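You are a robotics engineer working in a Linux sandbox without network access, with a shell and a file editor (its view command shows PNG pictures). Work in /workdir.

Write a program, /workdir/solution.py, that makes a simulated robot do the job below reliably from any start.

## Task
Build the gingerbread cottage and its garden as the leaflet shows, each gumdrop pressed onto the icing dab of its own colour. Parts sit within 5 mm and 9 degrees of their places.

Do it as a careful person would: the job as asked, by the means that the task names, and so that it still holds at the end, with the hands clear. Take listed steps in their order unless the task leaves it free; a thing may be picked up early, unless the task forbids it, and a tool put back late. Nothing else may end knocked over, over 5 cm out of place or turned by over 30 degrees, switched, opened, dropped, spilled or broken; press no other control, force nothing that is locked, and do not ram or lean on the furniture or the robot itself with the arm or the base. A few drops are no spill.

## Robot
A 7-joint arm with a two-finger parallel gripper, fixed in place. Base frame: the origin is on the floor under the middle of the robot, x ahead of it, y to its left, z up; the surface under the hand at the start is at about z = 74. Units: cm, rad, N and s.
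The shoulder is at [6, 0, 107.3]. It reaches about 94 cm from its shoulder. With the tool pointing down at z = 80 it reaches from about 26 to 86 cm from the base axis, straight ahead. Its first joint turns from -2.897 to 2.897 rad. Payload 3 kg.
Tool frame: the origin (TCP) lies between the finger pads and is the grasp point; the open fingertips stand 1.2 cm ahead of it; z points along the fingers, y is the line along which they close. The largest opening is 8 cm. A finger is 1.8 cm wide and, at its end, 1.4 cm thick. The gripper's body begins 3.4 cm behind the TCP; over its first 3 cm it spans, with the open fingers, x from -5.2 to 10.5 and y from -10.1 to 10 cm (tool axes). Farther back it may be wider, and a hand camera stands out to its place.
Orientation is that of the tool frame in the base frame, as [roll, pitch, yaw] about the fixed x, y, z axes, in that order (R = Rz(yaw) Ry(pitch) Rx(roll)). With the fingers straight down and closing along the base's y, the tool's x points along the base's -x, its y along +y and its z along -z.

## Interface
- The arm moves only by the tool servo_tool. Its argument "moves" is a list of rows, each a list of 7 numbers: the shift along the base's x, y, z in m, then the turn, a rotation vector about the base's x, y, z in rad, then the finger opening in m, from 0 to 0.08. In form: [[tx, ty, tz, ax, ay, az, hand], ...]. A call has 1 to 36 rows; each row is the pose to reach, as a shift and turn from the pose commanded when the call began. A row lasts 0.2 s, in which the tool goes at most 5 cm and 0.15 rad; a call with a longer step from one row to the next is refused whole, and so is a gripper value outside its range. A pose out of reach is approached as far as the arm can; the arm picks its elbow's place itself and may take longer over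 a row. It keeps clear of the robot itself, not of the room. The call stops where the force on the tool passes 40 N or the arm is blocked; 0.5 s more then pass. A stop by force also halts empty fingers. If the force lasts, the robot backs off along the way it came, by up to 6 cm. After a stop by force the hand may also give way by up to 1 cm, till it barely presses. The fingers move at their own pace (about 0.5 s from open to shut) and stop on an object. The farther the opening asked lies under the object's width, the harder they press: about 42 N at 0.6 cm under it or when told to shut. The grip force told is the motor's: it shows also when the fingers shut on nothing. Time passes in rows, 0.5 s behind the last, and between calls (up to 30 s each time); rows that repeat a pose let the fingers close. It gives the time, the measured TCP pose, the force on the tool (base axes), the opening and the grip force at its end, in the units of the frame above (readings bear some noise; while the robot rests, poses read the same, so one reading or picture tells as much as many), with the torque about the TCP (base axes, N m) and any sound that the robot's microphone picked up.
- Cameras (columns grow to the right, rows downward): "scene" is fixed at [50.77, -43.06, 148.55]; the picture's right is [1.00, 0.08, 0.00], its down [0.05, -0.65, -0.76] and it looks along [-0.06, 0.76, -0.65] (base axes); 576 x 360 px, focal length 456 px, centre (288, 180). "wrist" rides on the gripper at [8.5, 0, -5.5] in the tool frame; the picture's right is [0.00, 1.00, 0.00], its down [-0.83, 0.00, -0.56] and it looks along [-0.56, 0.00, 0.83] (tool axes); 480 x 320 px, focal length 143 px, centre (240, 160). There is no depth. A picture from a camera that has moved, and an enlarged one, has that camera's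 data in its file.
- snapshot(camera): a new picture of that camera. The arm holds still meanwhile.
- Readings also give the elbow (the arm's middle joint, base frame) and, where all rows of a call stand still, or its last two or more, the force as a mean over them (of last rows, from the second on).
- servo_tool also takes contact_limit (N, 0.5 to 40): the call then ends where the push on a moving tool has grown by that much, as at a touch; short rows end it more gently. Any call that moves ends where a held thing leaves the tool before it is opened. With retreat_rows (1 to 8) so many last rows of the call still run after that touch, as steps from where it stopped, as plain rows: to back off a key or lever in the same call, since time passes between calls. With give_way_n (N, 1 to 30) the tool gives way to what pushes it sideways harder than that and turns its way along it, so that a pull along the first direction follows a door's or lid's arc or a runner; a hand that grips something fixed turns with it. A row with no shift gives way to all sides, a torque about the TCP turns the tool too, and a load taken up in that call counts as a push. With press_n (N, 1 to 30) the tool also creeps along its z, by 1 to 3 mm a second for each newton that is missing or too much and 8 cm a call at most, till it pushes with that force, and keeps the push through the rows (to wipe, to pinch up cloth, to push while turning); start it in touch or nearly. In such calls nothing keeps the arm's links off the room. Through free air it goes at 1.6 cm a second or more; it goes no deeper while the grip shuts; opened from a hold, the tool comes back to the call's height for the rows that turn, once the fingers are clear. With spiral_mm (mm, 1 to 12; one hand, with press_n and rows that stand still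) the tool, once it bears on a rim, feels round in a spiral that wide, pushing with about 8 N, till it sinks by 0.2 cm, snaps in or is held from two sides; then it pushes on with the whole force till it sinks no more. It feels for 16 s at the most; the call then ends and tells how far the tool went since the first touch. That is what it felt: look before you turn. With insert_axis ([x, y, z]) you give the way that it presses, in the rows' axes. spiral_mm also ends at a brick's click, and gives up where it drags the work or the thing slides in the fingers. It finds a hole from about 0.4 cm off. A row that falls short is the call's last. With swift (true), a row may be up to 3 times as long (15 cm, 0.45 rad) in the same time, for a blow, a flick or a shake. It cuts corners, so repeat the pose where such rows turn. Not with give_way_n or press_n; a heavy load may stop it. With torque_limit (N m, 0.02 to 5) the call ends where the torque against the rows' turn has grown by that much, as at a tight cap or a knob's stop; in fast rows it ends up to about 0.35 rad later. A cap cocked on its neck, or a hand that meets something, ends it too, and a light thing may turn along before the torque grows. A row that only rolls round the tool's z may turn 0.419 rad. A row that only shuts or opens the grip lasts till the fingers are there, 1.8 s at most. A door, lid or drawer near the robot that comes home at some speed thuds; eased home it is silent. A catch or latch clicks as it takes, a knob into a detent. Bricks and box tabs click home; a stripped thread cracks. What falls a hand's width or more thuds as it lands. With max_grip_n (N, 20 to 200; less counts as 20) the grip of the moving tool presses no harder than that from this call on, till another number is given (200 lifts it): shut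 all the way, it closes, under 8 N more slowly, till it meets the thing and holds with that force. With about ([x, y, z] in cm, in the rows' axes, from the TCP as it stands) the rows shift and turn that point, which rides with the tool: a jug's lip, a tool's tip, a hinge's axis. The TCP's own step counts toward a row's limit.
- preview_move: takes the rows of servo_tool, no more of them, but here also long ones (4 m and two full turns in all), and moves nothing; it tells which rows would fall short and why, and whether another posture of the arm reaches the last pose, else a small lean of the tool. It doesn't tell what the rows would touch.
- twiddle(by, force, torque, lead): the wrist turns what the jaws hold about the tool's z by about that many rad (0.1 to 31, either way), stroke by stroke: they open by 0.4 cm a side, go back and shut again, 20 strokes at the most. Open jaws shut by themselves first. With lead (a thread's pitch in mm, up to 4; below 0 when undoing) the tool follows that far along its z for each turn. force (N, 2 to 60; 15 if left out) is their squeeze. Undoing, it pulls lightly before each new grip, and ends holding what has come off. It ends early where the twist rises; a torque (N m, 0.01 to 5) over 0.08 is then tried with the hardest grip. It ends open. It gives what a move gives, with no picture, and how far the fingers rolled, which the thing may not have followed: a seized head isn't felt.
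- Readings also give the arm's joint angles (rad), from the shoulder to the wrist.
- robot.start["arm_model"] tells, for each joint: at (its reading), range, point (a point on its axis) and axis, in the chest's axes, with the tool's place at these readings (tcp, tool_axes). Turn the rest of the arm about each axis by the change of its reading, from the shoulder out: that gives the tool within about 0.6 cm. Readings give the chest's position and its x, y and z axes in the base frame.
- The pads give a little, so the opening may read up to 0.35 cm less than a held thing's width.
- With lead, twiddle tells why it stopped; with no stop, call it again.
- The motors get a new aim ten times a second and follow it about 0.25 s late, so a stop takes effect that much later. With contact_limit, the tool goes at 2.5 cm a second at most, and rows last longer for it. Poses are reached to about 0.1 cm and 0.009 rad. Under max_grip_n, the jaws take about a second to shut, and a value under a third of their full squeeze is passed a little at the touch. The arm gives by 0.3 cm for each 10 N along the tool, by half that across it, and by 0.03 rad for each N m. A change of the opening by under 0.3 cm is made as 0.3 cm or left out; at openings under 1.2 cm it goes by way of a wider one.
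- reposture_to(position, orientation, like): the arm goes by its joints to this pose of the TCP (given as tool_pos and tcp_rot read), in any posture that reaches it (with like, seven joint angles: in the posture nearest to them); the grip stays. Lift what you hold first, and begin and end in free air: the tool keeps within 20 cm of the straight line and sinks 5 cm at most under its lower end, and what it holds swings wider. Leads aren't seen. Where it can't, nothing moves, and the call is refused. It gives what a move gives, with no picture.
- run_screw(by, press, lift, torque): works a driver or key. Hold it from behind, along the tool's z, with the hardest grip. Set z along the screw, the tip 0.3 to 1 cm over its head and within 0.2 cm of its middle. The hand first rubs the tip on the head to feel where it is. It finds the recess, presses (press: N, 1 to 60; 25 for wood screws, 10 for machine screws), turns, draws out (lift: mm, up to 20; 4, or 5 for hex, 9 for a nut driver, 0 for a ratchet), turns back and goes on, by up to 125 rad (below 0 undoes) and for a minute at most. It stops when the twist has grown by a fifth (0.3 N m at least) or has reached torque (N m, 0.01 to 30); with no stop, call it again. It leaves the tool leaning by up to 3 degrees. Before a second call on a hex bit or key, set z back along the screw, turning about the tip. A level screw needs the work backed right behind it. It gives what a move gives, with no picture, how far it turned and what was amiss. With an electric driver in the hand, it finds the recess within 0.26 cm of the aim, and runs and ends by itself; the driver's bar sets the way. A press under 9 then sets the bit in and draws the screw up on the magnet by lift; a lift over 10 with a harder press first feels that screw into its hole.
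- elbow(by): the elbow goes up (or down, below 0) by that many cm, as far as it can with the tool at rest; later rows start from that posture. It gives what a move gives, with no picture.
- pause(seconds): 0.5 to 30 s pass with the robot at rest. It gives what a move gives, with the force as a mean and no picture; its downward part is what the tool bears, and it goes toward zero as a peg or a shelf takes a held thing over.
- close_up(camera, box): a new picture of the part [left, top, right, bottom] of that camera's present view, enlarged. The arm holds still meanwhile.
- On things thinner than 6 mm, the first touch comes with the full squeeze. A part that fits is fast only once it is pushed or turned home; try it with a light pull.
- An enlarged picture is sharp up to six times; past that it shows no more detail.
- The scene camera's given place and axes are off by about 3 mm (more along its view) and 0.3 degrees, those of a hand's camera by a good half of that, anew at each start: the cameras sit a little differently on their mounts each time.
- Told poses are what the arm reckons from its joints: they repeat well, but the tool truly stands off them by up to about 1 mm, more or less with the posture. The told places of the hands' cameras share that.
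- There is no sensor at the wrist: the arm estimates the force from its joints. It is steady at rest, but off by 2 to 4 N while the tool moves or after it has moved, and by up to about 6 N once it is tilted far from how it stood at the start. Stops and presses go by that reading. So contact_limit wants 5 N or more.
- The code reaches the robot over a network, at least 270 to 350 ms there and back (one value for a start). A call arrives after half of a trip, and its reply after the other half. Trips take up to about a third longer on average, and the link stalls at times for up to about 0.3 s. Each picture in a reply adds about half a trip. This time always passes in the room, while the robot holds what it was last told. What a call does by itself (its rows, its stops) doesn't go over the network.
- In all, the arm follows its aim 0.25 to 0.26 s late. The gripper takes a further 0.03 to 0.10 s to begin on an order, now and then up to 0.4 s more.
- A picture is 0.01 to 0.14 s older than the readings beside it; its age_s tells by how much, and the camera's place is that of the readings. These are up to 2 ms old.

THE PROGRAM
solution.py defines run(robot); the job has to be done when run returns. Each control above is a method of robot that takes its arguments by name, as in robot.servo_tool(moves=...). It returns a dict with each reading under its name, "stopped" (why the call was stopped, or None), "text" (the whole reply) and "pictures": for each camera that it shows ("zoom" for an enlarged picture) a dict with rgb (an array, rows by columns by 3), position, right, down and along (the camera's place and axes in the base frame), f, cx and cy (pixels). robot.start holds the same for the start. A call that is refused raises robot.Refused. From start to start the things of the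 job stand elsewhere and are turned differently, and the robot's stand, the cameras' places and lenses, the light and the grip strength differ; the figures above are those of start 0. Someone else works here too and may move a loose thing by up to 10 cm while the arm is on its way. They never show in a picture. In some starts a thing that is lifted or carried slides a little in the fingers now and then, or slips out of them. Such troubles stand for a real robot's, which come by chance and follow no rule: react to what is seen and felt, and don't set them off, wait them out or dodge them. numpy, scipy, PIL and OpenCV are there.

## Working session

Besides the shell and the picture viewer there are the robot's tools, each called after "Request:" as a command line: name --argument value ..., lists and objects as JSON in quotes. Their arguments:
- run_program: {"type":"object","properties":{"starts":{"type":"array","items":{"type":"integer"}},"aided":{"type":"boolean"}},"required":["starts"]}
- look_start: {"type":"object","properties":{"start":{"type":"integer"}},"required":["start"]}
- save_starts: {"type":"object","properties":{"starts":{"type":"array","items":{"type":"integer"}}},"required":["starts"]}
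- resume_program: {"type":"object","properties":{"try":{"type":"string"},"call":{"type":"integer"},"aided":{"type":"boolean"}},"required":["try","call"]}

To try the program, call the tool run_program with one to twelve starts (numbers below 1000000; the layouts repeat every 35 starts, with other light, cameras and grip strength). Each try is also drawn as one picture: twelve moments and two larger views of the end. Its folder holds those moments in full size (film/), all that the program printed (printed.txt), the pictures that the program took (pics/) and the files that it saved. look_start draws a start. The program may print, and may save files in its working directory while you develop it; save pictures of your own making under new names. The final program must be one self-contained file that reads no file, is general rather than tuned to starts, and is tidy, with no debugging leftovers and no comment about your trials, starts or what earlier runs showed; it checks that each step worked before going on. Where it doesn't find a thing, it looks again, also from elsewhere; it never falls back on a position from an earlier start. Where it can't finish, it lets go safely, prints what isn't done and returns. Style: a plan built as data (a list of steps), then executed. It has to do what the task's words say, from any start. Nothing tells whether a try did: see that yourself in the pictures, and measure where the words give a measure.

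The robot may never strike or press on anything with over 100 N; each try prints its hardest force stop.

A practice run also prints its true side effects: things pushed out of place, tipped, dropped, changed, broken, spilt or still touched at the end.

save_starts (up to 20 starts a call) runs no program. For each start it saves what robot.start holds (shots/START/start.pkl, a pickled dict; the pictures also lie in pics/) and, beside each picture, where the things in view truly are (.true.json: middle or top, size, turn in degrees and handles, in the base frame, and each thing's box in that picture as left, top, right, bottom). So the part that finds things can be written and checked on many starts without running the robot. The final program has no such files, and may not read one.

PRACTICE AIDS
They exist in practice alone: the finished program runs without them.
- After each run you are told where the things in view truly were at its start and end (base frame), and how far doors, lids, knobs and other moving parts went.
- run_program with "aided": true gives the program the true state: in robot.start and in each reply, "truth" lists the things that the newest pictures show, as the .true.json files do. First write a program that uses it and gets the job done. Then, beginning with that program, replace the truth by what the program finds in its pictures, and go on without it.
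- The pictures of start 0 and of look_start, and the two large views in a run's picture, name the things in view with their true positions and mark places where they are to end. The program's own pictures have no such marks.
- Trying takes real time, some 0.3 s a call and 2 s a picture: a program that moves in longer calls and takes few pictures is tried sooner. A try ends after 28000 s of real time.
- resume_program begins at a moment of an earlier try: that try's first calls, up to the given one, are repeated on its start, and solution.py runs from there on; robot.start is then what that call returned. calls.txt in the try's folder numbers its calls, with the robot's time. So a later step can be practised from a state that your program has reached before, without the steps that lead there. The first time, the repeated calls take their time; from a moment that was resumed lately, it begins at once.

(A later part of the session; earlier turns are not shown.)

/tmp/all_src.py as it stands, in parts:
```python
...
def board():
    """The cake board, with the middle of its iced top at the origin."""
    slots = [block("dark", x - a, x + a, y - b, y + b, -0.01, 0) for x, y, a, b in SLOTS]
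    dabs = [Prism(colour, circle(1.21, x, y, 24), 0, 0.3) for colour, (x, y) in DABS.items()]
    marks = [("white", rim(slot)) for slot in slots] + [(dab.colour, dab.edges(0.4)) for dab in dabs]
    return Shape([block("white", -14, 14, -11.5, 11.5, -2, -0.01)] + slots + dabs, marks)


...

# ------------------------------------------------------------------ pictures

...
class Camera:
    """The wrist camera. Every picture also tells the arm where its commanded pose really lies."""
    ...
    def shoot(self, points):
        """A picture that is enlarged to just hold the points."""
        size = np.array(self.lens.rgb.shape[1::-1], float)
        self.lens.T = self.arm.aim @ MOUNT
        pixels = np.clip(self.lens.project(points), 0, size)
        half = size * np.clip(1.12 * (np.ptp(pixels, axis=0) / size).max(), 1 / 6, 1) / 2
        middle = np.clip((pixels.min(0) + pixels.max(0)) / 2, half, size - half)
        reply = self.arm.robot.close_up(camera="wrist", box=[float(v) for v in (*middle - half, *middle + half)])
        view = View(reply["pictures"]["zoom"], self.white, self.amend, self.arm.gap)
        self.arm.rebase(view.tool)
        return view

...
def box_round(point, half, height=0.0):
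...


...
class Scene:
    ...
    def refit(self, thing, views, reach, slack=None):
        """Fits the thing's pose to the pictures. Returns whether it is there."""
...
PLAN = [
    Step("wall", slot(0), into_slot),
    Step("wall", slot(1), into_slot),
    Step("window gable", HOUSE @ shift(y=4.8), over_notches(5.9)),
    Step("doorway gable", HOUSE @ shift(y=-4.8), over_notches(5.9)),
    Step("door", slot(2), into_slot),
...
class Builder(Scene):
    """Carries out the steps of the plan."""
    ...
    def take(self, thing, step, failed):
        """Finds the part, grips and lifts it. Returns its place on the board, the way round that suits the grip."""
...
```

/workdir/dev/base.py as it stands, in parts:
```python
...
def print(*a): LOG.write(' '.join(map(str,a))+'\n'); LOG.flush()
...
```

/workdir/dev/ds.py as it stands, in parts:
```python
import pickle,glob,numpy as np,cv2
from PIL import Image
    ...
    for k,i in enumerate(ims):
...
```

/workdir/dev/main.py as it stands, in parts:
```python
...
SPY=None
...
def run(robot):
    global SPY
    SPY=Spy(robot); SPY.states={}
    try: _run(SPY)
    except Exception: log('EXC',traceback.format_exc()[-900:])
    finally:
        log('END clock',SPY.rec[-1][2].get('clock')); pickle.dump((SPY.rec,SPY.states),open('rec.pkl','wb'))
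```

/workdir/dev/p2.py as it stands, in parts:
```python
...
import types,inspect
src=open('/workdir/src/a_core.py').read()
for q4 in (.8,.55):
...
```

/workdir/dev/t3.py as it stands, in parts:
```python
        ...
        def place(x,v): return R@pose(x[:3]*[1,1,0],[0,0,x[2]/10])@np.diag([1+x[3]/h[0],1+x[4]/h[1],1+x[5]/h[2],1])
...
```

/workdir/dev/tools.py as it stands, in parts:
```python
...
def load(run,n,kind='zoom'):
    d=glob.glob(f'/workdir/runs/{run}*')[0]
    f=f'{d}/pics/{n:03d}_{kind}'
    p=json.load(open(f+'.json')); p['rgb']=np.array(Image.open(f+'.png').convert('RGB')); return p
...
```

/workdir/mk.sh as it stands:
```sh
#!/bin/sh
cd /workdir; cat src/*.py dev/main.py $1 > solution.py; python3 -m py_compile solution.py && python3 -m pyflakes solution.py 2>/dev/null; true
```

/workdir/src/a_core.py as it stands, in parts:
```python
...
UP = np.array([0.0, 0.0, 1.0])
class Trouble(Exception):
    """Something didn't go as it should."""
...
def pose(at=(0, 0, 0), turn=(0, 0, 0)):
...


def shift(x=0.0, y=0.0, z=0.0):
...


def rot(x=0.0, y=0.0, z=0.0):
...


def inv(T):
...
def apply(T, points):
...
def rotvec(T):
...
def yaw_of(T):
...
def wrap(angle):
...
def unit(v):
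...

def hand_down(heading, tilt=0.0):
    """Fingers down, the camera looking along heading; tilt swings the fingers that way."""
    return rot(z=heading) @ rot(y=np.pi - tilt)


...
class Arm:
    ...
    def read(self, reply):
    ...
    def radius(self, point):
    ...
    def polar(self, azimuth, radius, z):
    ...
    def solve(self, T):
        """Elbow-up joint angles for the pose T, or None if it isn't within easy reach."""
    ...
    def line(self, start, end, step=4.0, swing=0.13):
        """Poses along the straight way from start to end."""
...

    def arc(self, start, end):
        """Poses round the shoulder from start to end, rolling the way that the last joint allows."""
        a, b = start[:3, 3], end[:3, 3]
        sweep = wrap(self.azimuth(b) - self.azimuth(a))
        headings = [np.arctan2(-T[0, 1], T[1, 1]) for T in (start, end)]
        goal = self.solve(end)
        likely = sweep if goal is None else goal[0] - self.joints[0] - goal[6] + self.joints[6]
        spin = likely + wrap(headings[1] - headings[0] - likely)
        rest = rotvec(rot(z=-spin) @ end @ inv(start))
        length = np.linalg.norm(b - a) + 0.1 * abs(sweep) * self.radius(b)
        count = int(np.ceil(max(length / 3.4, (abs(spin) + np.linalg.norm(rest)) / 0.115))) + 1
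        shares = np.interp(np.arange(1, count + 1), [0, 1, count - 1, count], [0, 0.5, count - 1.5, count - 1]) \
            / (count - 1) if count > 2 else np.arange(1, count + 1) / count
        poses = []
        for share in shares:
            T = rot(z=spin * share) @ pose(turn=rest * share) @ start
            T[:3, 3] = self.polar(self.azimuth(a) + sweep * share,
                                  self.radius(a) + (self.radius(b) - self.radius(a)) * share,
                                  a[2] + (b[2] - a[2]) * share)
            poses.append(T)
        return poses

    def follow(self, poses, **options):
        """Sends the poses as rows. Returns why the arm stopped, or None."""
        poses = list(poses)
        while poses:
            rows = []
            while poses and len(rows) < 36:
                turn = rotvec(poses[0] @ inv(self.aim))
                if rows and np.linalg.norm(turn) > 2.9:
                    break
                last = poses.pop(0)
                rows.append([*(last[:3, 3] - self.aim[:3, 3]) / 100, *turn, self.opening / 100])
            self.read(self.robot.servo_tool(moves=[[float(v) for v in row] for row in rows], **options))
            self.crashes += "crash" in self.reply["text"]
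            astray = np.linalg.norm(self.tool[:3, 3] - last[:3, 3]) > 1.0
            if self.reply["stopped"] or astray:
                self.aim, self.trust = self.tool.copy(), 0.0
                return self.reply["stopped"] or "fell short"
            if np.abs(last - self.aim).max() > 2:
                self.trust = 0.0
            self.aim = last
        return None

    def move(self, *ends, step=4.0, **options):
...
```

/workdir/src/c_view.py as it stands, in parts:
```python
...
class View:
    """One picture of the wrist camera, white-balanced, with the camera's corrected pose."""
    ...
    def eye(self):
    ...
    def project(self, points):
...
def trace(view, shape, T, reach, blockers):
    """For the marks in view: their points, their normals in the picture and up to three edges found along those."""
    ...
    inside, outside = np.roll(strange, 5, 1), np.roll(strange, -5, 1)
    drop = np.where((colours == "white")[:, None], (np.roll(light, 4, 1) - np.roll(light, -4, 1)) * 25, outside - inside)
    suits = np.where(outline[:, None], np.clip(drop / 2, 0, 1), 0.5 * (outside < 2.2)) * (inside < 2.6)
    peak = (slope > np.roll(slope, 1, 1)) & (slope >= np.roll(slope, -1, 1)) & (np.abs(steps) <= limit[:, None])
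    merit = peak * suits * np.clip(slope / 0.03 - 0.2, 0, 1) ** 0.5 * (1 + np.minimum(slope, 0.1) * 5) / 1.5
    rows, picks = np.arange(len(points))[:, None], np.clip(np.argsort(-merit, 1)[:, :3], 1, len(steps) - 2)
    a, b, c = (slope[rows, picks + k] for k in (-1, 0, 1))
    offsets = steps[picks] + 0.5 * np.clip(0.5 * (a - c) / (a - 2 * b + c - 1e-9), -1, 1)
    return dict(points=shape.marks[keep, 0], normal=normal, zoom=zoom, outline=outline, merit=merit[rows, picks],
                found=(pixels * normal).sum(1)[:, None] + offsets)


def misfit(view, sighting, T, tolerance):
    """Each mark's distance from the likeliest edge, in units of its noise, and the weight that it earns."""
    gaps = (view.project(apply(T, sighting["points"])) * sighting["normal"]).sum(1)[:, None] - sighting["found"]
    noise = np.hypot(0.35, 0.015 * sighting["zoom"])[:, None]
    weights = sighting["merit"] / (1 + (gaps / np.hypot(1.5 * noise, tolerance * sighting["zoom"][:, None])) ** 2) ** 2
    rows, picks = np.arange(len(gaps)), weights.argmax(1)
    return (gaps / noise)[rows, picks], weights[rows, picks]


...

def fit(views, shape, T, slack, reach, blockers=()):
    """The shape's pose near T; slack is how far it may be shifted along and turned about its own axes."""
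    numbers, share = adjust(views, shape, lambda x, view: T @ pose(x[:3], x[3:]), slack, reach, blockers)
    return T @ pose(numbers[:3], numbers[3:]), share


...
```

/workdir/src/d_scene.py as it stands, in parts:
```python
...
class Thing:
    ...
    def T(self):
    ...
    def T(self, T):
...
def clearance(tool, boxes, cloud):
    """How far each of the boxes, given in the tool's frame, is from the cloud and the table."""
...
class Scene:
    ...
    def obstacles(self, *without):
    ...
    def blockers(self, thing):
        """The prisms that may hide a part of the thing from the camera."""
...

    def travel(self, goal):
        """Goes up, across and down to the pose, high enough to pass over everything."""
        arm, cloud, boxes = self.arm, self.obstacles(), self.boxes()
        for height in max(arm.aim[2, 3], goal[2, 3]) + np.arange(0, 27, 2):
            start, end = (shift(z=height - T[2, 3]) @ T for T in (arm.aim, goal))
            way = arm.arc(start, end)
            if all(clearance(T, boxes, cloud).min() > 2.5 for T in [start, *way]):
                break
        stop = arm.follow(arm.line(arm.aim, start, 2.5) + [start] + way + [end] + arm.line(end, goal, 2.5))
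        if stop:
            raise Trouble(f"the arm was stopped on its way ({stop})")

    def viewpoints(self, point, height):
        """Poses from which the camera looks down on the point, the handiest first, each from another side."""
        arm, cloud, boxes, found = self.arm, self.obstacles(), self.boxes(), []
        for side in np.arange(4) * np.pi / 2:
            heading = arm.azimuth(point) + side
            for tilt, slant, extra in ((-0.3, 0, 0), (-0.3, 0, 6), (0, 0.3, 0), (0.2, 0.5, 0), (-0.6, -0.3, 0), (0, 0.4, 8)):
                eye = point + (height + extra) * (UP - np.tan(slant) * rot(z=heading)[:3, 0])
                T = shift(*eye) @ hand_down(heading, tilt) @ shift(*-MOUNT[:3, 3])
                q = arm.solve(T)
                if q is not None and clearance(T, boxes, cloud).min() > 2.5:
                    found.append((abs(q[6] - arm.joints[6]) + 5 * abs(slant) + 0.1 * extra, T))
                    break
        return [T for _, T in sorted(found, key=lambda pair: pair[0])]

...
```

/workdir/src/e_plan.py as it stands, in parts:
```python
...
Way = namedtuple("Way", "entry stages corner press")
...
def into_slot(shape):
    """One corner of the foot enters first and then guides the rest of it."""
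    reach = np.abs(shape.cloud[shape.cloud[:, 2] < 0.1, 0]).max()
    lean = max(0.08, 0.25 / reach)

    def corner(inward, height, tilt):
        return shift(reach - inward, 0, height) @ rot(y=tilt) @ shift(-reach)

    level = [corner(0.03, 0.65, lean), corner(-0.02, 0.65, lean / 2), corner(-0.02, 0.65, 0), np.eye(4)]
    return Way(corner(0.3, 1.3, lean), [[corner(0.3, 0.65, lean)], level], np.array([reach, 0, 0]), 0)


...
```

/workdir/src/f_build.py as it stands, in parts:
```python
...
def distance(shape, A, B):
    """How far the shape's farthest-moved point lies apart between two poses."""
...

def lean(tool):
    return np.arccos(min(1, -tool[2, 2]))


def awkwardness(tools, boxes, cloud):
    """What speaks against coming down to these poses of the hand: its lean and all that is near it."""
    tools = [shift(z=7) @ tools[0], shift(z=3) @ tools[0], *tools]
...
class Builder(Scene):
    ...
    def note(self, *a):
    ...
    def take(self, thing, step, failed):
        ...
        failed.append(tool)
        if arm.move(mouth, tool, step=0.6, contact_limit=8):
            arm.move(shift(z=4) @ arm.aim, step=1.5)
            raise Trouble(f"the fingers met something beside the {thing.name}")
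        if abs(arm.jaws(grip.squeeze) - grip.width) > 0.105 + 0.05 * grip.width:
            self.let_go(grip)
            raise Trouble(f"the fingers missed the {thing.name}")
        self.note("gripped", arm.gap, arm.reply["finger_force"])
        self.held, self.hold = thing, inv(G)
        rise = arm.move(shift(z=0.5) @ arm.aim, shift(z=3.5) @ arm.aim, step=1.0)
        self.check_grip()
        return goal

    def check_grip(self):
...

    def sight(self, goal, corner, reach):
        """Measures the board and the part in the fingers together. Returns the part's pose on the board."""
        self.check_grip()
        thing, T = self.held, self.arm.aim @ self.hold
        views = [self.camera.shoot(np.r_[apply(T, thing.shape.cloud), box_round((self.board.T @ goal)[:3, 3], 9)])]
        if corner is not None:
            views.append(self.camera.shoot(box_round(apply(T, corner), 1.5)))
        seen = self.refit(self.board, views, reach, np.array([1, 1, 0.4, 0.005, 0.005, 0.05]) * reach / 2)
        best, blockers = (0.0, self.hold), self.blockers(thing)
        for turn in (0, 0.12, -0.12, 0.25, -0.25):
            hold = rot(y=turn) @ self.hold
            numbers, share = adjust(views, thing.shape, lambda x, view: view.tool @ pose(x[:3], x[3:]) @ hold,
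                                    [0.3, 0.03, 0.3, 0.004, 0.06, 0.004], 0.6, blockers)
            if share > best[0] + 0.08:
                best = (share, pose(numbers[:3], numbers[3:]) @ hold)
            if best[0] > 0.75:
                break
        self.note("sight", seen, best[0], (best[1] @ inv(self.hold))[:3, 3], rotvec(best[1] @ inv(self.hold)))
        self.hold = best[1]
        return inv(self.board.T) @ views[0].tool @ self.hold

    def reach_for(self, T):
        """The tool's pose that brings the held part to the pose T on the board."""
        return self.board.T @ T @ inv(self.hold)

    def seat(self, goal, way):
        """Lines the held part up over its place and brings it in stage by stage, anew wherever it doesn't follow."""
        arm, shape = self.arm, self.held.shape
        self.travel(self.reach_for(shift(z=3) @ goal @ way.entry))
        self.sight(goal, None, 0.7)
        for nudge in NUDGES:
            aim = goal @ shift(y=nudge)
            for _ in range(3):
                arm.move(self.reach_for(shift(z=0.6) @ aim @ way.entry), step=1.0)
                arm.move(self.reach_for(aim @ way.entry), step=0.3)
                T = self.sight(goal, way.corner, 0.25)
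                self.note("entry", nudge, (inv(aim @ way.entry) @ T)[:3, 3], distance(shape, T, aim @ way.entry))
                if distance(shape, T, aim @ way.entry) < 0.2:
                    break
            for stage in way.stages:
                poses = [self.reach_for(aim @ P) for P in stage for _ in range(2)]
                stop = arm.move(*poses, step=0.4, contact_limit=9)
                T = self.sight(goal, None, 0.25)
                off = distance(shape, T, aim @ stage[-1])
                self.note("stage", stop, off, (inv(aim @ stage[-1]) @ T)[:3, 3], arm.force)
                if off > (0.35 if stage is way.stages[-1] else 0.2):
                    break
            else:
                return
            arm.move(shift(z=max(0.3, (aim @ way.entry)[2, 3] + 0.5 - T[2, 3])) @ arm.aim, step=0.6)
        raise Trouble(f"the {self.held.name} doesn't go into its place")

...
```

```bash
cd /workdir; cat > dev/rp.py <<'E'
from lib import *
import json, os
def load(run):
    d=glob.glob(f'/workdir/runs/{run}*')[0]; rec,states=pickle.load(open(d+'/rec.pkl','rb'))
    return d,rec,states
def reply(d,rec,n):
    rep=dict(rec[n][2]); rep['pictures']={k:dict(p,rgb=np.array(Image.open(f'{d}/pics/{n:03d}_{k}.png').convert('RGB'))) for k,p in rep['pictures'].items() if os.path.exists(f'{d}/pics/{n:03d}_{k}.png')}
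    return rep
class Diverged(Exception): pass
class Replay:
    Refused=ValueError
    def __init__(s,run,n=0): s.d,s.rec,s.states=load(run); s.n=n; s.start=reply(s.d,s.rec,0)
    def __getattr__(s,k):
        def g(**kw):
            s.n+=1
            if s.n>=len(s.rec) or s.rec[s.n][0]!=k: raise Diverged(s.n)
            return reply(s.d,s.rec,s.n)
        return g
def _f(x):
    if isinstance(x,(np.ndarray,np.floating,float)): return str(np.round(x,3).tolist()).replace(', ',' ')
    return str(x)
def builder(run,n,quiet=False):
    """Builder at the step that began at or before call n"""
    r=Replay(run); n0=max(k for k in r.states if k<=n); r.n=n0; b=Builder(r)
    idx,things,b.camera.white,b.camera.amend,aim,b.arm.opening=r.states[n0]
    for t,(nm_,c,l) in zip(b.things,things): t.carrier=None if c is None else b.things[c]; t.local=l
    b.arm.read([x for x in r.rec[:n0+1] if x[0]!='close_up'][-1][2]); b.arm.aim=aim
    b.note=(lambda *a:None) if quiet else lambda *a:print(r.n,*map(_f,a))
    return b,r,PLAN[idx]
E
cd dev; python3 - <<'E'
from rp import *
d,rec,st=load('027_start38')
for n in (172,174,175,177):
    k,kw,r=rec[n]; print(n,k,len(kw['moves']),np.round(kw['moves'][-1],3),r['tool_pos'],r['tcp_rot'],r['joint angles'],r['stopped'],r['text'][:300].split('\n')[0:2])
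b,r,step=builder('027_start38',172)
f=b.arm.follow
def g(poses,**o):
    poses=list(poses); print('end',poses[-1][:3,3],b.arm.solve(poses[-1]),b.arm.radius(poses[-1][:3,3]),poses[-1][:3,2]); return f(poses,**o)
b.arm.follow=g
try: b.take(b.things[-6],step,[])
except Exception as e: print(e)
E
```

```text
172 servo_tool 26 [-0.324  0.423  0.055  0.056  0.02   2.022  0.025] [13.05, 75.55, 94.53] [3.136, -0.307, -0.178] [1.241, 0.934, 0.541, 1.065, -0.744, 1.37, -1.154] None ['clock: 339.4', 'tool_pos: [13.05, 75.55, 94.53]']
174 servo_tool 34 [ 0.065 -0.012 -0.148 -0.05   0.003 -2.688  0.025] [14.56, 75.23, 94.46] [3.138, -0.312, -0.802] [1.419, 1.229, 0.414, 0.436, -0.6, 1.74, -0.759] None ['clock: 343.0', 'tool_pos: [14.56, 75.23, 94.46]']
175 servo_tool 11 [-0.014  0.001  0.002  0.009  0.009  0.623  0.025] [13.18, 75.28, 94.75] [3.14, -0.305, -0.187] [1.286, 0.894, 0.438, 1.094, -0.656, 1.333, -1.169] None ['clock: 346.0', 'tool_pos: [13.18, 75.28, 94.75]']
177 servo_tool 35 [ 0.064 -0.01  -0.151 -0.054  0.007 -2.681  0.025] [14.74, 74.86, 94.72] [-3.138, -0.314, -0.887] [1.456, 1.216, 0.246, 0.428, -0.438, 1.747, -0.71] None ['clock: 349.8', 'tool_pos: [14.74, 74.86, 94.72]']
end [13.07  75.453 94.576] [ 1.598  0.85  -0.086  1.113 -0.246  1.235 -1.334] 75.79301971655534 [ 0.291 -0.053 -0.955]
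'zoom'
```

```bash
cd /workdir; python3 - <<'E'
s=open('src/c_view.py').read()
a=s.index('def misfit'); b=s.index('def fit(')
s=s[:a]+'''def misfit(view, sighting, T, tolerance, swell=0.0):
    """Each mark's distance from the likeliest edge, in units of its noise, and the weight that it earns."""
    noise = sighting["noise"][:, None]
    expected = (view.project(apply(T, sighting["points"])) * sighting["normal"]).sum(1)[:, None]
    gaps = expected + swell * noise * sighting["outline"][:, None] - sighting["found"]
    weights = sighting["merit"] / (1 + (gaps / np.hypot(1.5 * noise, tolerance * sighting["zoom"][:, None])) ** 2) ** 2
    rows, picks = np.arange(len(gaps)), weights.argmax(1)
    return (gaps / noise)[rows, picks], weights[rows, picks]


def adjust(views, shape, place, slack, reach, blockers=()):
    """Fits numbers, expected within slack of zero, so that the shape's edges meet those in the pictures.

    place(numbers, view) gives the shape's pose for a view. Blur may swell the outline a little in each picture.
    Returns the numbers and the share of the outline that was found.
    """
    count = len(slack)
    slack = np.r_[slack, np.ones(len(views))]
    numbers = np.zeros(len(slack))
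    for scope in (reach, reach / 2, min(reach / 4, 0.1)):
        sightings = [(k, view, trace(view, shape, place(numbers[:count], view), scope, blockers))
                     for k, view in enumerate(views, count)]
        sightings = [entry for entry in sightings if entry[2]]
        for tolerance in scope * np.array([0.8, 0.5, 0.3, 0.15, 0.1]):
            normal, pull = np.eye(len(slack)), -numbers / slack
            for k, view, sighting in sightings:
                gaps, weights = misfit(view, sighting, place(numbers[:count], view), tolerance, numbers[k])
                tries = numbers[:count] + 1e-3 * np.r_[np.zeros((1, count)), np.diag(slack[:count])]
                pixels = np.array([view.project(apply(place(row, view), sighting["points"])) for row in tries])
                slopes = np.zeros((len(gaps), len(slack)))
                slopes[:, :count] = (((pixels[1:] - pixels[0]) * sighting["normal"]).sum(2) * 1e3 / sighting["noise"]).T
                slopes[:, k] = sighting["outline"]
                weights = weights * min(1, 40 / len(gaps)) / (1 + (tolerance / 0.06) ** 2)
                normal += slopes.T @ (slopes * weights[:, None])
                pull -= slopes.T @ (gaps * weights)
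            numbers = numbers + slack * np.linalg.solve(normal, pull)
    hits = []
    for k, view, sighting in sightings:
        gaps, weights = misfit(view, sighting, place(numbers[:count], view), 0.03, numbers[k])
        hits += list(((np.abs(gaps) < 3.5) & (weights > 0.01))[sighting["outline"]])
    return numbers[:count], sum(hits) / max(len(hits), 12)


'''+s[b:]
s=s.replace('''normal=normal, zoom=zoom, outline=outline, merit=merit[rows, picks],
                found=''','''normal=normal, zoom=zoom, noise=np.hypot(0.35, 0.015 * zoom), outline=outline,
                merit=merit[rows, picks], found=''')
open('src/c_view.py','w').write(s)

s=open('src/a_core.py').read()
a=s.index('    def arc(self'); b=s.index('    def follow(')
s=s[:a]+'''    def arc(self, start, end, inward=0.0):
        """Poses round the shoulder from start to end, rolling the way that the last joint allows."""
        (a, lean_a, heading_a), (b, lean_b, heading_b) = (self.stance(T) for T in (start, end))
        b[0] = a[0] + wrap(b[0] - a[0])
        goal = self.solve(end)
        likely = b[0] - a[0] if goal is None else goal[0] - self.joints[0] - goal[6] + self.joints[6]
        spin = likely + wrap(heading_b - heading_a - likely)
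        length = np.linalg.norm((b - a) * [max(a[1], b[1]), 1, 1]) + 3 * inward
        turning = abs(spin) + np.linalg.norm(lean_b - lean_a) + abs(b[0] - a[0] - spin) * max(lean(start), lean(end))
        count = int(np.ceil(max(length / 3.6, turning / 0.125)))
        poses = []
        for share in [*(np.arange(count) + 0.5) / max(count, 1), 1]:
            azimuth, radius, z = a + (b - a) * share
            tip = rot(z=azimuth)[:3, :3] @ (lean_a + (lean_b - lean_a) * share)
            at = self.polar(azimuth, radius - inward * np.sin(np.pi * share), z)
            poses.append(pose(at, tip) @ hand_down(heading_a + spin * share))
        return poses

    def stance(self, T):
        """A pose as its azimuth, radius and height, the turn that tips it (in axes that turn with the azimuth), its heading."""
        tip = unit(np.cross(-UP, T[:3, 2])) * lean(T)
        azimuth = self.azimuth(T[:3, 3])
        return (np.array([azimuth, self.radius(T[:3, 3]), T[2, 3]]), rot(z=-azimuth)[:3, :3] @ tip,
                yaw_of(pose(turn=-tip) @ T) + np.pi)

'''+s[b:]
s=s.replace('''def hand_down(''','''def lean(tool):
    """How far the fingers point away from straight down."""
    return np.arctan2(np.hypot(*tool[:2, 2]), -tool[2, 2])


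def hand_down(''')
open('src/a_core.py','w').write(s)
s=open('src/f_build.py').read()
s=s.replace('''def lean(tool):
    return np.arccos(min(1, -tool[2, 2]))


''','')
open('src/f_build.py','w').write(s)
s=open('src/d_scene.py').read()
a=s.index('    def travel('); b=s.index('    def viewpoints(')
s=s[:a]+'''    def route(self, goal):
        """Poses up, across and down to the goal, high enough to pass over everything and within reach."""
        arm, cloud, boxes, routes = self.arm, self.obstacles(), self.boxes(), []
        for rise, inward in itertools.product(np.arange(0, 27, 2), (0, 4, 9)):
            start, end = (shift(z=max(arm.aim[2, 3], goal[2, 3]) + rise - T[2, 3]) @ T for T in (arm.aim, goal))
            way = arm.arc(start, end, inward)
            if rise > 25 or all(clearance(T, boxes, cloud).min() > 2.5 for T in [start, *way]):
                routes.append(arm.line(arm.aim, start, 2.5) + [start] + way + arm.line(end, goal, 2.5))
                if all(arm.solve(T) is not None for T in way[1:-1:2]):
                    return routes[-1]
                if len(routes) == 3:
                    break
        return routes[0]

    def travel(self, goal):
        for _ in range(2):
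            stop = self.arm.follow(self.route(goal))
            if stop != "fell short":
                break
        if stop:
            raise Trouble(f"the arm was stopped on its way ({stop})")

'''+s[b:]
s=s.replace("if q is not None and clearance(T, boxes, cloud).min() > 2.5:","if q is not None and q[3] > 1.0 and clearance(T, boxes, cloud).min() > 2.5:")
open('src/d_scene.py','w').write(s)
E
cd dev; cat > q1.py <<'E'
from rp import *
for run,n in (('027_start61',17),('027_start50',17),('027_start68',17)):
    d,rec,st=load(run); b,r,step=builder(run,n,True); th=[t for t in b.things if t.name=='wall'][0]
    goal=b.take(th,step,[]); H0=b.hold.copy(); print(run,b.camera.amend[:3,3])
    n=r.n
    for k in range(9):
        while rec[n+1][0]!='close_up': n+=1
        vs=[]
        while rec[n+1][0]=='close_up': n+=1; vs.append(View(reply(d,rec,n)['pictures']['zoom'],b.camera.white,b.camera.amend,.59))
        b.arm.aim=vs[0].tool; bl=b.blockers(th)
        x,q=adjust(vs,th.shape,lambda x,v:v.tool@pose(x[:3],x[3:])@H0,[0.3, 0.03, 0.3, 0.004, 0.06, 0.004],.6,bl)
        B,q2=fit(vs,b.board.shape,b.board.T,[.3,.3,.15,.002,.002,.02],.6,b.blockers(b.board))
        t=[t for t in rec[n][2]['truth'] if 'wall' in t['name']]; P=vs[0].tool@H0; c=apply(P,th.shape.middle); t=min(t,key=lambda t:np.linalg.norm(t['centre']-c))
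        print(n,len(vs),x[:3],x[3:]*100,round(q,2),'board z',round(B[2,3],2),'truth-H0',(t['centre']-c)@P[:3,:3])
E
python3 q1.py
```

```text
Traceback (most recent call last):
  File "/workdir/dev/q1.py", line 4, in <module>
    goal=b.take(th,step,[]); H0=b.hold.copy(); print(run,b.camera.amend[:3,3])
  File "/tmp/all_src.py", line 1016, in take
    overview = self.locate(thing.carrier or thing)
  File "/tmp/all_src.py", line 837, in locate
    self.travel(viewpoint)
    ~~~~~~~~~~~^^^^^^^^^^^
  File "/tmp/all_src.py", line 745, in travel
    raise Trouble(f"the arm was stopped on its way ({stop})")
lib.Trouble: the arm was stopped on its way (fell short)
```

```bash
cd /workdir; cat >> dev/main.py <<'E'
_init=Builder.__init__
def _init2(self,robot):
    _init(self,robot); SPY.b=self; SPY.shots={}
Builder.__init__=_init2
_shoot=Camera.shoot
def _shoot2(self,points):
    v=_shoot(self,points); b=SPY.b
    SPY.shots[SPY.n]=([(t.name,None if t.carrier is None else b.things.index(t.carrier),t.local) for t in b.things],None if b.held is None else b.things.index(b.held),b.hold,self.white,self.amend,b.arm.aim,b.arm.gap)
    return v
Camera.shoot=_shoot2
E
sed -i "s/pickle.dump((SPY.rec,SPY.states),open('rec.pkl','wb'))/pickle.dump((SPY.rec,SPY.states),open('rec.pkl','wb')); pickle.dump(SPY.shots,open('shots.pkl','wb'))/" dev/main.py
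cat >> dev/rp.py <<'E'
_C={}
def at(run,n,quiet=True):
    """Builder in the state just after picture n, and that view"""
    if run not in _C: r=Replay(run); _C[run]=(r,pickle.load(open(r.d+'/shots.pkl','rb')))
    r,shots=_C[run]; b=Builder(r); things,held,b.hold,b.camera.white,b.camera.amend,b.arm.aim,gap=shots[n]; r.n=n
    for t,(nm_,c,l) in zip(b.things,things): t.carrier=None if c is None else b.things[c]; t.local=l
    b.held=None if held is None else b.things[held]; b.arm.read([x for x in r.rec[:n+1] if 'joint angles' in x[2]][-1][2]); b.arm.gap=gap
    b.note=(lambda *a:None) if quiet else lambda *a:print(r.n,*map(_f,a))
    return b,View(reply(r.d,r.rec,n)['pictures']['zoom'],b.camera.white,b.camera.amend,gap)
def shots(run):
    d=glob.glob(f'/workdir/runs/{run}*')[0]; return pickle.load(open(d+'/shots.pkl','rb'))
E
cd dev; sed -i 's/goal=b.take(th,step,\[\]); H0=b.hold.copy();/b.held=th; H0=b.hold=inv(shift(0,0,7.05)@hand_down(np.pi));/; s/    n=r.n/    n=27/' q1.py; python3 q1.py
```

```text
027_start61 [0.054 0.055 0.25 ]
31 1 [ 0.597  0.044 -0.041] [ 0.108  4.662 -0.231] 0.78 board z 76.12 truth-H0 [ 0.116 -0.153  0.022]Traceback (most recent call last):
  File "/workdir/dev/q1.py", line 9, in <module>
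    while rec[n+1][0]=='close_up': n+=1; vs.append(View(reply(d,rec,n)['pictures']['zoom'],b.camera.white,b.camera.amend,.59))
                                                        ~~~~~~~~~~~~~~~~~~~~~~~~~~^^^^^^^^
KeyError: 'zoom'
```

```bash
cd /workdir; ls runs/027_start61/pics/*.png | xargs -n1 basename | tr '\n' ' '; grep -c close_up runs/027_start61/calls.txt; sed -n 28,42p runs/027_start61/calls.txt | tr '\n' ';'; ls runs/027_start38/pics/*.png | xargs -n1 basename | tr '\n' ' '; grep -c close_up runs/027_start38/calls.txt
```

```text
000_scene.png 000_wrist.png 004_zoom.png 006_zoom.png 009_zoom.png 011_zoom.png 014_zoom.png 016_zoom.png 019_zoom.png 022_zoom.png 025_zoom.png 031_zoom.png 041_zoom.png 045_zoom.png 046_zoom.png 050_zoom.png 051_zoom.png 053_zoom.png 058_zoom.png 059_zoom.png 062_zoom.png 063_zoom.png 066_zoom.png 071_zoom.png 072_zoom.png 075_zoom.png 076_zoom.png 079_zoom.png 083_zoom.png 084_zoom.png 088_zoom.png 089_zoom.png 091_zoom.png 096_zoom.png 097_zoom.png 100_zoom.png 101_zoom.png 104_zoom.png 108_zoom.png 109_zoom.png 113_zoom.png 114_zoom.png 116_zoom.png 120_zoom.png 121_zoom.png 125_zoom.png 126_zoom.png 128_zoom.png 133_zoom.png 134_zoom.png 137_zoom.png 138_zoom.png 140_zoom.png 145_zoom.png 146_zoom.png 149_zoom.png 150_zoom.png 152_zoom.png 157_zoom.png 158_zoom.png 161_zoom.png 162_zoom.png 165_zoom.png 61
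28 66.2 s servo_tool;29 73.0 s servo_tool;30 78.0 s servo_tool;31 78.3 s close_up;32 79.9 s servo_tool;33 81.1 s servo_tool;34 81.4 s close_up;35 81.8 s close_up;36 83.0 s servo_tool;37 84.4 s servo_tool;38 84.7 s close_up;39 85.2 s close_up;40 86.8 s servo_tool;41 87.1 s close_up;42 88.5 s servo_tool;000_scene.png 000_wrist.png 004_zoom.png 006_zoom.png 009_zoom.png 011_zoom.png 014_zoom.png 016_zoom.png 019_zoom.png 022_zoom.png 025_zoom.png 031_zoom.png 039_zoom.png 044_zoom.png 053_zoom.png 057_zoom.png 058_zoom.png 060_zoom.png 063_zoom.png 066_zoom.png 069_zoom.png 076_zoom.png 085_zoom.png 089_zoom.png 090_zoom.png 092_zoom.png 094_zoom.png 098_zoom.png 100_zoom.png 106_zoom.png 113_zoom.png 117_zoom.png 119_zoom.png 122_zoom.png 125_zoom.png 129_zoom.png 137_zoom.png 140_zoom.png 143_zoom.png 145_zoom.png 149_zoom.png 151_zoom.png 157_zoom.png 164_zoom.png 167_zoom.png 168_zoom.png 170_zoom.png 172_zoom.png 175_zoom.png 179_zoom.png 182_zoom.png 184_zoom.png 188_zoom.png 196_zoom.png 199_zoom.png 201_zoom.png 204_zoom.png 206_zoom.png 210_zoom.png 213_zoom.png 216_zoom.png 59
```

```bash
cd /workdir/dev; python3 - <<'E'
s=open('rp.py').read()
a=s.index('def reply'); b=s.index('class Diverged')
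s=s[:a]+'''def reply(d,rec,n):
    rep=dict(rec[n][2])
    if n==0: rep['pictures']={k:dict(p,rgb=np.array(Image.open(f'{d}/pics/000_{k}.png').convert('RGB'))) for k,p in rep['pictures'].items()}
    elif rec[n][0]=='close_up':
        f=sorted(glob.glob(d+'/pics/*_zoom.png'),key=lambda f:int(os.path.basename(f).split('_')[0]))[sum(x[0]=='close_up' for x in rec[:n])]
        rep['pictures']={'zoom':dict(rep['pictures']['zoom'],rgb=np.array(Image.open(f).convert('RGB')))}
    return rep
'''+s[b:]
open('rp.py','w').write(s)
E
python3 q1.py
```

```text
027_start61 [0.054 0.055 0.25 ]
31 1 [ 0.056 -0.002 -0.013] [ 0.034  0.128 -0.252] 0.97 board z 76.03 truth-H0 [ 0.116 -0.153  0.022]
35 2 [ 0.085 -0.001 -0.038] [ 0.248  0.199 -0.17 ] 0.99 board z 76.09 truth-H0 [ 0.11  -0.092 -0.031]
39 2 [ 0.095 -0.001 -0.039] [ 0.212  0.12  -0.173] 1.0 board z 75.92 truth-H0 [ 0.163 -0.098 -0.049]
41 1 [ 0.041 -0.001  0.056] [ 0.088 -0.888 -0.131] 0.98 board z 76.07 truth-H0 [ 0.132 -0.028 -0.058]
46 2 [ 0.085  0.    -0.045] [ 0.142  0.222 -0.2  ] 0.97 board z 76.06 truth-H0 [ 0.122 -0.092 -0.031]
50 2 [ 0.098  0.004 -0.017] [ 0.092 -0.028 -0.244] 0.99 board z 76.07 truth-H0 [ 0.128 -0.143  0.033]
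52 1 [0.065 0.    0.013] [ 0.186 -0.537 -0.173] 1.0 board z 76.07 truth-H0 [ 0.107 -0.129 -0.03 ]
57 2 [ 0.063  0.002 -0.061] [ 0.083  0.604 -0.246] 0.99 board z 76.09 truth-H0 [ 0.121 -0.074 -0.025]
61 2 [ 0.095 -0.001 -0.016] [ 0.056  0.039 -0.191] 1.0 board z 76.08 truth-H0 [ 0.099 -0.068  0.004]
027_start50 [ 0.056 -0.051 -0.106]
30 1 [ 0.018 -0.002 -0.015] [-0.055 -0.551 -0.012] 0.98 board z 76.11 truth-H0 [ 0.111 -0.092 -0.013]
34 2 [ 0.02   0.002 -0.023] [ 0.251 -0.227 -0.022] 0.99 board z 76.09 truth-H0 [ 0.129 -0.08   0.014]
38 2 [ 0.017  0.003 -0.053] [ 0.155 -0.095 -0.045] 1.0 board z 76.1 truth-H0 [ 0.123 -0.099 -0.049]
40 1 [ 0.025  0.    -0.038] [-0.229 -0.284  0.025] 0.99 board z 76.11 truth-H0 [ 0.084  0.011 -0.042]
45 2 [ 0.022  0.001 -0.031] [-0.031 -0.175 -0.04 ] 0.99 board z 76.1 truth-H0 [ 0.139 -0.029 -0.045]
49 2 [ 0.017  0.003 -0.039] [ 0.103 -0.116 -0.035] 0.98 board z 76.1 truth-H0 [ 0.058 -0.047 -0.043]
51 1 [ 0.021 -0.002 -0.036] [-0.32  -0.171  0.022] 0.99 board z 76.12 truth-H0 [ 0.114 -0.039 -0.037]
56 2 [ 0.012 -0.002 -0.021] [-0.158 -0.066 -0.005] 0.97 board z 76.08 truth-H0 [ 0.041 -0.044 -0.039]
60 2 [ 0.017 -0.003 -0.038] [-0.219 -0.144 -0.002] 0.98 board z 76.09 truth-H0 [ 0.164 -0.045 -0.011]
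027_start68 [-0.084  0.04  -0.167]
29 1 [-0.028 -0.009  0.157] [ 0.108 -1.875 -0.059] 0.98 board z 76.07 truth-H0 [-0.01  -0.021  0.007]
33 2 [ 0.054 -0.01  -0.032] [ 0.026  0.082 -0.083] 0.99 board z 76.06 truth-H0 [-0.052  0.003 -0.005]
37 2 [ 0.039 -0.009 -0.045] [ 0.274  0.345 -0.027] 0.97 board z 76.07 truth-H0 [-0.031 -0.033  0.002]
39 1 [ 0.069 -0.008 -0.044] [ 0.298 -0.036 -0.122] 0.98 board z 76.05 truth-H0 [ 0.01  -0.008 -0.037]
44 2 [ 0.048 -0.008 -0.038] [ 0.083  0.199 -0.091] 0.98 board z 76.07 truth-H0 [-0.001  0.003 -0.061]
48 2 [ 0.073 -0.012 -0.05 ] [ 0.062 -0.04  -0.027] 0.99 board z 76.06 truth-H0 [-0.047 -0.048 -0.005]
50 1 [ 0.014 -0.006  0.039] [ 0.013 -0.756 -0.085] 0.99 board z 76.06 truth-H0 [ 0.012  0.005 -0.03 ]
55 2 [ 0.053 -0.011 -0.043] [ 0.158  0.234 -0.023] 0.99 board z 76.06 truth-H0 [-0.037 -0.028  0.012]
59 2 [ 0.061 -0.009 -0.049] [ 0.077  0.024 -0.052] 0.98 board z 76.09 truth-H0 [ 0.021 -0.014 -0.022]
```

```bash
cd /workdir; python3 - <<'E'
s=open('src/f_build.py').read()
a=s.index('    def sight('); b=s.index('    def reach_for(')
s=s[:a]+'''    def sight(self, goal, corner, reach):
        """Measures the board and the part in the fingers together. Returns the part's pose on the board."""
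        self.check_grip()
        thing, T = self.held, self.arm.aim @ self.hold
        views = [self.camera.shoot(np.r_[apply(T, thing.shape.cloud), box_round((self.board.T @ goal)[:3, 3], 9)])]
        if corner is not None:
            views.append(self.camera.shoot(box_round(apply(T, corner), 1.5)))
        seen = self.refit(self.board, views, reach, np.array([1, 1, 0.4, 0.005, 0.005, 0.05]) * reach / 2)
        blockers = self.blockers(thing)

        def measure(hold, slack):
            numbers, share = adjust(views, thing.shape, lambda x, view: view.tool @ pose(x[:3], x[3:]) @ hold, slack, 0.6, blockers)
            return share, pose(numbers[:3], numbers[3:]) @ hold

        share, hold = measure(self.gripped, [0.12, 0.02, 0.08, 0.004, 0.008, 0.004])
        self.note("sight", seen, share, (hold @ inv(self.gripped))[:3, 3], rotvec(hold @ inv(self.gripped)), distance(thing.shape, hold, self.gripped))
        if share < 0.75 or distance(thing.shape, hold, self.gripped) > 0.25:
            for turn in (0, 0.12, -0.12, 0.25, -0.25, 0.4, -0.4):
                other = measure(rot(y=turn) @ self.gripped, [0.4, 0.03, 0.4, 0.004, 0.08, 0.004])
                if other[0] > share + (0.08 if turn else -0.02):
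                    share, hold = other
                if share > 0.85:
                    break
            self.note("slid", share, (hold @ inv(self.gripped))[:3, 3], rotvec(hold @ inv(self.gripped)))
            self.gripped = hold
        self.hold = hold
        return inv(self.board.T) @ views[0].tool @ hold

'''+s[b:]
s=s.replace("self.held, self.hold = thing, inv(G)","self.held, self.hold, self.gripped = thing, inv(G), inv(G)")
s=s.replace('''            for stage in way.stages:
                poses = [self.reach_for(aim @ P) for P in stage for _ in range(2)]
                stop = arm.move(*poses, step=0.4, contact_limit=9)
''','''            for stage, poses in [(stage, [self.reach_for(aim @ P) for P in stage for _ in range(2)]) for stage in way.stages]:
                stop = arm.move(*poses, step=0.4, contact_limit=9)
''')
s=s.replace("(0.35 if stage is way.stages[-1] else 0.2)","(0.45 if stage is way.stages[-1] else 0.25)")
open('src/f_build.py','w').write(s)
s=open('src/e_plan.py').read()
s=s.replace("lean = max(0.08, 0.25 / reach)","slant = max(0.08, 0.28 / reach)")
s=s.replace('''    level = [corner(0.03, 0.65, lean), corner(-0.02, 0.65, lean / 2), corner(-0.02, 0.65, 0), np.eye(4)]
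    return Way(corner(0.3, 1.3, lean), [[corner(0.3, 0.65, lean)], level], np.array([reach, 0, 0]), 0)''','''    level = [corner(0.03, 0.6, slant), corner(-0.04, 0.6, slant / 2), corner(-0.04, 0.6, 0), np.eye(4)]
    return Way(corner(0.3, 1.35, slant), [[corner(0.3, 0.6, slant)], level], np.array([reach, 0, 0]), 0)''')
open('src/e_plan.py','w').write(s)
E
./mk.sh
```

```text
(no output)
```

Request:
run_program --starts '[38,61,50,68]' --aided true

```text
start 38: the program ran to its end; ended at 863 s after 470 calls; force stops 1, the hardest at 40 N; side effects: none; picture: runs/028_start38/film.png
truly, at the start (base frame, cm): iced cake board middle [48.3, 31.2, 75.1], turned 54.0 degrees; gingerbread side wall middle [31.5, 45.2, 78.2], turned 45.0 degrees; doorway gable middle [26.1, 50.6, 79.7], turned 45.0 degrees; gingerbread roof panel middle [19.4, 74.3, 75.0], turned 16.0 degrees; gingerbread fence middle [75.1, 26.8, 76.9], turned 68.0 degrees; gingerbread side wall middle [34.2, 42.6, 78.2], turned 45.0 degrees; window gable middle [28.8, 47.9, 79.7], turned 45.0 degrees; gingerbread roof panel middle [14.1, 55.1, 75.0], turned -98.0 degrees; gingerbread fence middle [78.5, 25.4, 76.9], turned 68.0 degrees; forked tree half middle [88.5, 21.4, 78.8], turned 68.0 degrees; pointed tree half middle [85.1, 22.7, 79.1], turned 68.0 degrees; red gingerbread door middle [81.8, 24.1, 77.3], turned 68.0 degrees; wafer roll middle [55.4, 8.4, 74.7], turned -78.0 degrees; red gumdrop middle [86.6, 6.3, 75.0], turned 88.0 degrees; yellow gumdrop middle [63.7, 2.0, 75.0], turned 125.0 degrees; green gumdrop middle [66.6, 20.6, 75.5], turned -11.0 degrees
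truly, at the end (base frame, cm): iced cake board middle [48.3, 31.2, 75.1], turned 54.0 degrees; doorway gable middle [46.7, 26.8, 80.9], turned -126.0 degrees; gingerbread roof panel middle [40.4, 26.3, 83.9], turned 54.0 degrees; gingerbread fence middle [56.7, 26.5, 77.1], turned 54.0 degrees; gingerbread roof panel middle [45.2, 32.8, 83.9], turned 54.0 degrees; gingerbread fence middle [49.8, 17.0, 77.6], turned 54.0 degrees; forked tree half middle [49.2, 41.7, 79.0], turned -126.0 degrees; pointed tree half middle [49.1, 41.7, 80.3], turned 144.0 degrees; wafer roll middle [42.8, 29.6, 86.6], turned 54.0 degrees; red gumdrop middle [54.0, 30.1, 77.3], turned -130.0 degrees; yellow gumdrop middle [54.9, 35.0, 77.3], turned 106.0 degrees; green gumdrop middle [59.2, 32.5, 77.3], turned 11.0 degrees; purple gumdrop middle [59.4, 37.5, 77.3], turned -91.0 degrees; leaflet middle [67.6, 60.2, 87.3], turned -43.0 degrees; blue sweet tile middle [67.7, 14.6, 74.5], turned -51.0 degrees; narrow slotted block middle [81.9, 24.0, 75.0], turned -22.0 degrees

start 61: the program ran to its end; ended at 564 s after 339 calls; force stops 0; side effects: gb fence1 is still touched; picture: runs/028_start61/film.png
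truly, at the start (base frame, cm): iced cake board middle [46.8, 31.6, 75.1], turned 46.0 degrees; gingerbread side wall middle [33.9, 53.1, 78.2], turned 54.0 degrees; doorway gable middle [27.7, 57.5, 79.7], turned 54.0 degrees; gingerbread roof panel middle [20.4, 40.4, 75.0], turned 82.0 degrees; gingerbread fence middle [64.0, 24.8, 76.9], turned 46.0 degrees; gingerbread side wall middle [37.0, 50.9, 78.2], turned 54.0 degrees; window gable middle [30.8, 55.3, 79.7], turned 54.0 degrees; gingerbread roof panel middle [19.3, 66.7, 75.0], turned 9.0 degrees; gingerbread fence middle [66.6, 22.3, 76.9], turned 46.0 degrees; forked tree half middle [74.4, 14.8, 78.8], turned 46.0 degrees; pointed tree half middle [71.8, 17.3, 79.1], turned 46.0 degrees; red gingerbread door middle [69.2, 19.8, 77.3], turned 46.0 degrees; wafer roll middle [52.7, 2.3, 74.7], turned 110.0 degrees; red gumdrop middle [63.8, 12.9, 75.5], turned 71.0 degrees; yellow gumdrop middle [59.7, 15.9, 75.5], turned 91.0 degrees; green gumdrop middle [78.9, 9.2, 75.0], turned 172.0 degrees
truly, at the end (base frame, cm): iced cake board middle [47.5, 32.4, 75.1], turned 46.0 degrees; doorway gable middle [45.4, 28.3, 80.9], turned 46.0 degrees; gingerbread roof panel middle [39.3, 28.5, 83.9], turned 46.0 degrees; gingerbread fence middle [64.0, 24.8, 76.9], turned 46.0 degrees; gingerbread side wall middle [39.0, 28.6, 78.5], turned -44.0 degrees; window gable middle [38.4, 34.9, 80.9], turned 46.0 degrees; gingerbread roof panel middle [44.7, 34.6, 83.9], turned -134.0 degrees; gingerbread fence middle [46.1, 17.2, 79.4], turned 47.0 degrees; forked tree half middle [49.6, 42.7, 79.0], turned -133.0 degrees; pointed tree half middle [49.6, 42.7, 80.3], turned -43.0 degrees; red gingerbread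 door middle [45.6, 25.7, 77.5], turned 137.0 degrees; wafer roll middle [41.7, 31.8, 86.6], turned -134.0 degrees; red gumdrop middle [63.8, 12.9, 75.5], turned 71.0 degrees; yellow gumdrop middle [59.7, 15.9, 75.5], turned 91.0 degrees; green gumdrop middle [78.9, 9.2, 75.0], turned 172.0 degrees; purple gumdrop middle [77.8, 28.3, 75.0], turned 60.0 degrees

start 50: the program ran to its end; ended at 748 s after 375 calls; force stops 0; side effects: none; picture: runs/028_start50/film.png
truly, at the start (base frame, cm): iced cake board middle [36.5, 42.6, 75.1], turned 116.0 degrees; gingerbread side wall middle [24.0, 67.2, 78.2], turned 45.0 degrees; doorway gable middle [18.6, 72.6, 79.7], turned 45.0 degrees; gingerbread roof panel middle [12.0, 58.5, 75.0], turned 41.0 degrees; gingerbread fence middle [59.3, 35.5, 76.9], turned 45.0 degrees; gingerbread side wall middle [26.7, 64.6, 78.2], turned 45.0 degrees; window gable middle [21.3, 69.9, 79.7], turned 45.0 degrees; gingerbread roof panel middle [3.3, 77.4, 75.0], turned -100.0 degrees; gingerbread fence middle [61.8, 33.0, 76.9], turned 45.0 degrees; forked tree half middle [69.4, 25.3, 78.8], turned 45.0 degrees; pointed tree half middle [66.9, 27.9, 79.1], turned 45.0 degrees; red gingerbread door middle [64.3, 30.4, 77.3], turned 45.0 degrees; wafer roll middle [74.2, 14.5, 74.7], turned -41.0 degrees; red gumdrop middle [64.2, 13.8, 75.0], turned 164.0 degrees; yellow gumdrop middle [57.7, 13.2, 75.3], turned -112.0 degrees; green gumdrop middle [67.8, 38.5, 75.0], turned -53.0 degrees
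truly, at the end (base frame, cm): iced cake board middle [36.5, 42.6, 75.1], turned 116.0 degrees; doorway gable middle [39.5, 39.1, 80.9], turned -64.0 degrees; gingerbread roof panel middle [33.5, 40.7, 83.9], turned 116.0 degrees; gingerbread fence middle [44.5, 47.8, 77.1], turned -64.0 degrees; window gable middle [30.9, 34.9, 80.9], turned -64.0 degrees; gingerbread roof panel middle [37.0, 33.4, 83.9], turned 116.0 degrees; forked tree half middle [27.6, 48.2, 79.0], turned 116.0 degrees; pointed tree half middle [27.7, 48.3, 80.3], turned -154.0 degrees; wafer roll middle [35.4, 37.1, 86.6], turned -64.0 degrees; red gumdrop middle [40.0, 47.1, 77.3], turned 39.0 degrees; yellow gumdrop middle [36.3, 50.5, 77.2], turned 90.0 degrees; green gumdrop middle [40.4, 52.8, 77.3], turned 32.0 degrees; purple gumdrop middle [36.1, 55.3, 77.3], turned -70.0 degrees; wide slotted block middle [22.6, 68.6, 75.0], turned -45.0 degrees; leaflet middle [60.7, 69.3, 87.3], turned -48.0 degrees; narrow slotted block middle [64.3, 30.4, 75.0], turned -45.0 degrees

start 68: the program ran to its end; ended at 621 s after 312 calls; force stops 0; side effects: gb red is still touched; picture: runs/028_start68/film.png
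truly, at the start (base frame, cm): iced cake board middle [33.3, 48.0, 75.1], turned -45.0 degrees; gingerbread side wall middle [18.3, 72.5, 78.2], turned 35.0 degrees; doorway gable middle [13.9, 78.7, 79.7], turned 35.0 degrees; gingerbread roof panel middle [7.4, 59.2, 75.0], turned -180.0 degrees; gingerbread fence middle [52.2, 34.9, 76.9], turned 47.0 degrees; gingerbread side wall middle [20.5, 69.4, 78.2], turned 35.0 degrees; window gable middle [16.1, 75.6, 79.7], turned 35.0 degrees; gingerbread roof panel middle [-4.3, 71.4, 75.0], turned 53.0 degrees; gingerbread fence middle [54.8, 32.5, 76.9], turned 47.0 degrees; forked tree half middle [62.6, 25.0, 78.8], turned 47.0 degrees; pointed tree half middle [60.0, 27.5, 79.1], turned 47.0 degrees; red gingerbread door middle [57.4, 30.0, 77.3], turned 47.0 degrees; wafer roll middle [74.2, 27.8, 74.7], turned -107.0 degrees; red gumdrop middle [72.2, 19.1, 75.0], turned -156.0 degrees; yellow gumdrop middle [33.5, 19.5, 75.0], turned 76.0 degrees; green gumdrop middle [40.6, 29.8, 75.0], turned 139.0 degrees
truly, at the end (base frame, cm): iced cake board middle [33.3, 48.0, 75.1], turned -45.0 degrees; doorway gable middle [29.3, 50.3, 80.9], turned 135.0 degrees; gingerbread roof panel middle [35.5, 50.8, 83.9], turned -45.0 degrees; gingerbread fence middle [27.4, 40.5, 77.1], turned 135.0 degrees; gingerbread side wall middle [29.7, 56.7, 78.4], turned -135.0 degrees; gingerbread roof panel middle [29.7, 56.5, 83.9], turned -45.0 degrees; gingerbread fence middle [19.5, 48.4, 77.1], turned -46.0 degrees; forked tree half middle [43.5, 45.5, 79.0], turned -45.0 degrees; pointed tree half middle [43.5, 45.5, 80.3], turned 45.0 degrees; red gingerbread door middle [26.6, 50.0, 77.5], turned -135.0 degrees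; wafer roll middle [32.4, 53.5, 86.6], turned 135.0 degrees; red gumdrop middle [31.4, 42.6, 77.3], turned -53.0 degrees; green gumdrop middle [40.6, 29.8, 75.0], turned 139.0 degrees; purple gumdrop middle [20.7, 34.5, 75.0], turned -68.0 degrees; blue sweet tile middle [49.3, 22.4, 74.5], turned -45.0 degrees; narrow slotted block middle [57.4, 30.0, 75.0], turned -43.0 degrees
```

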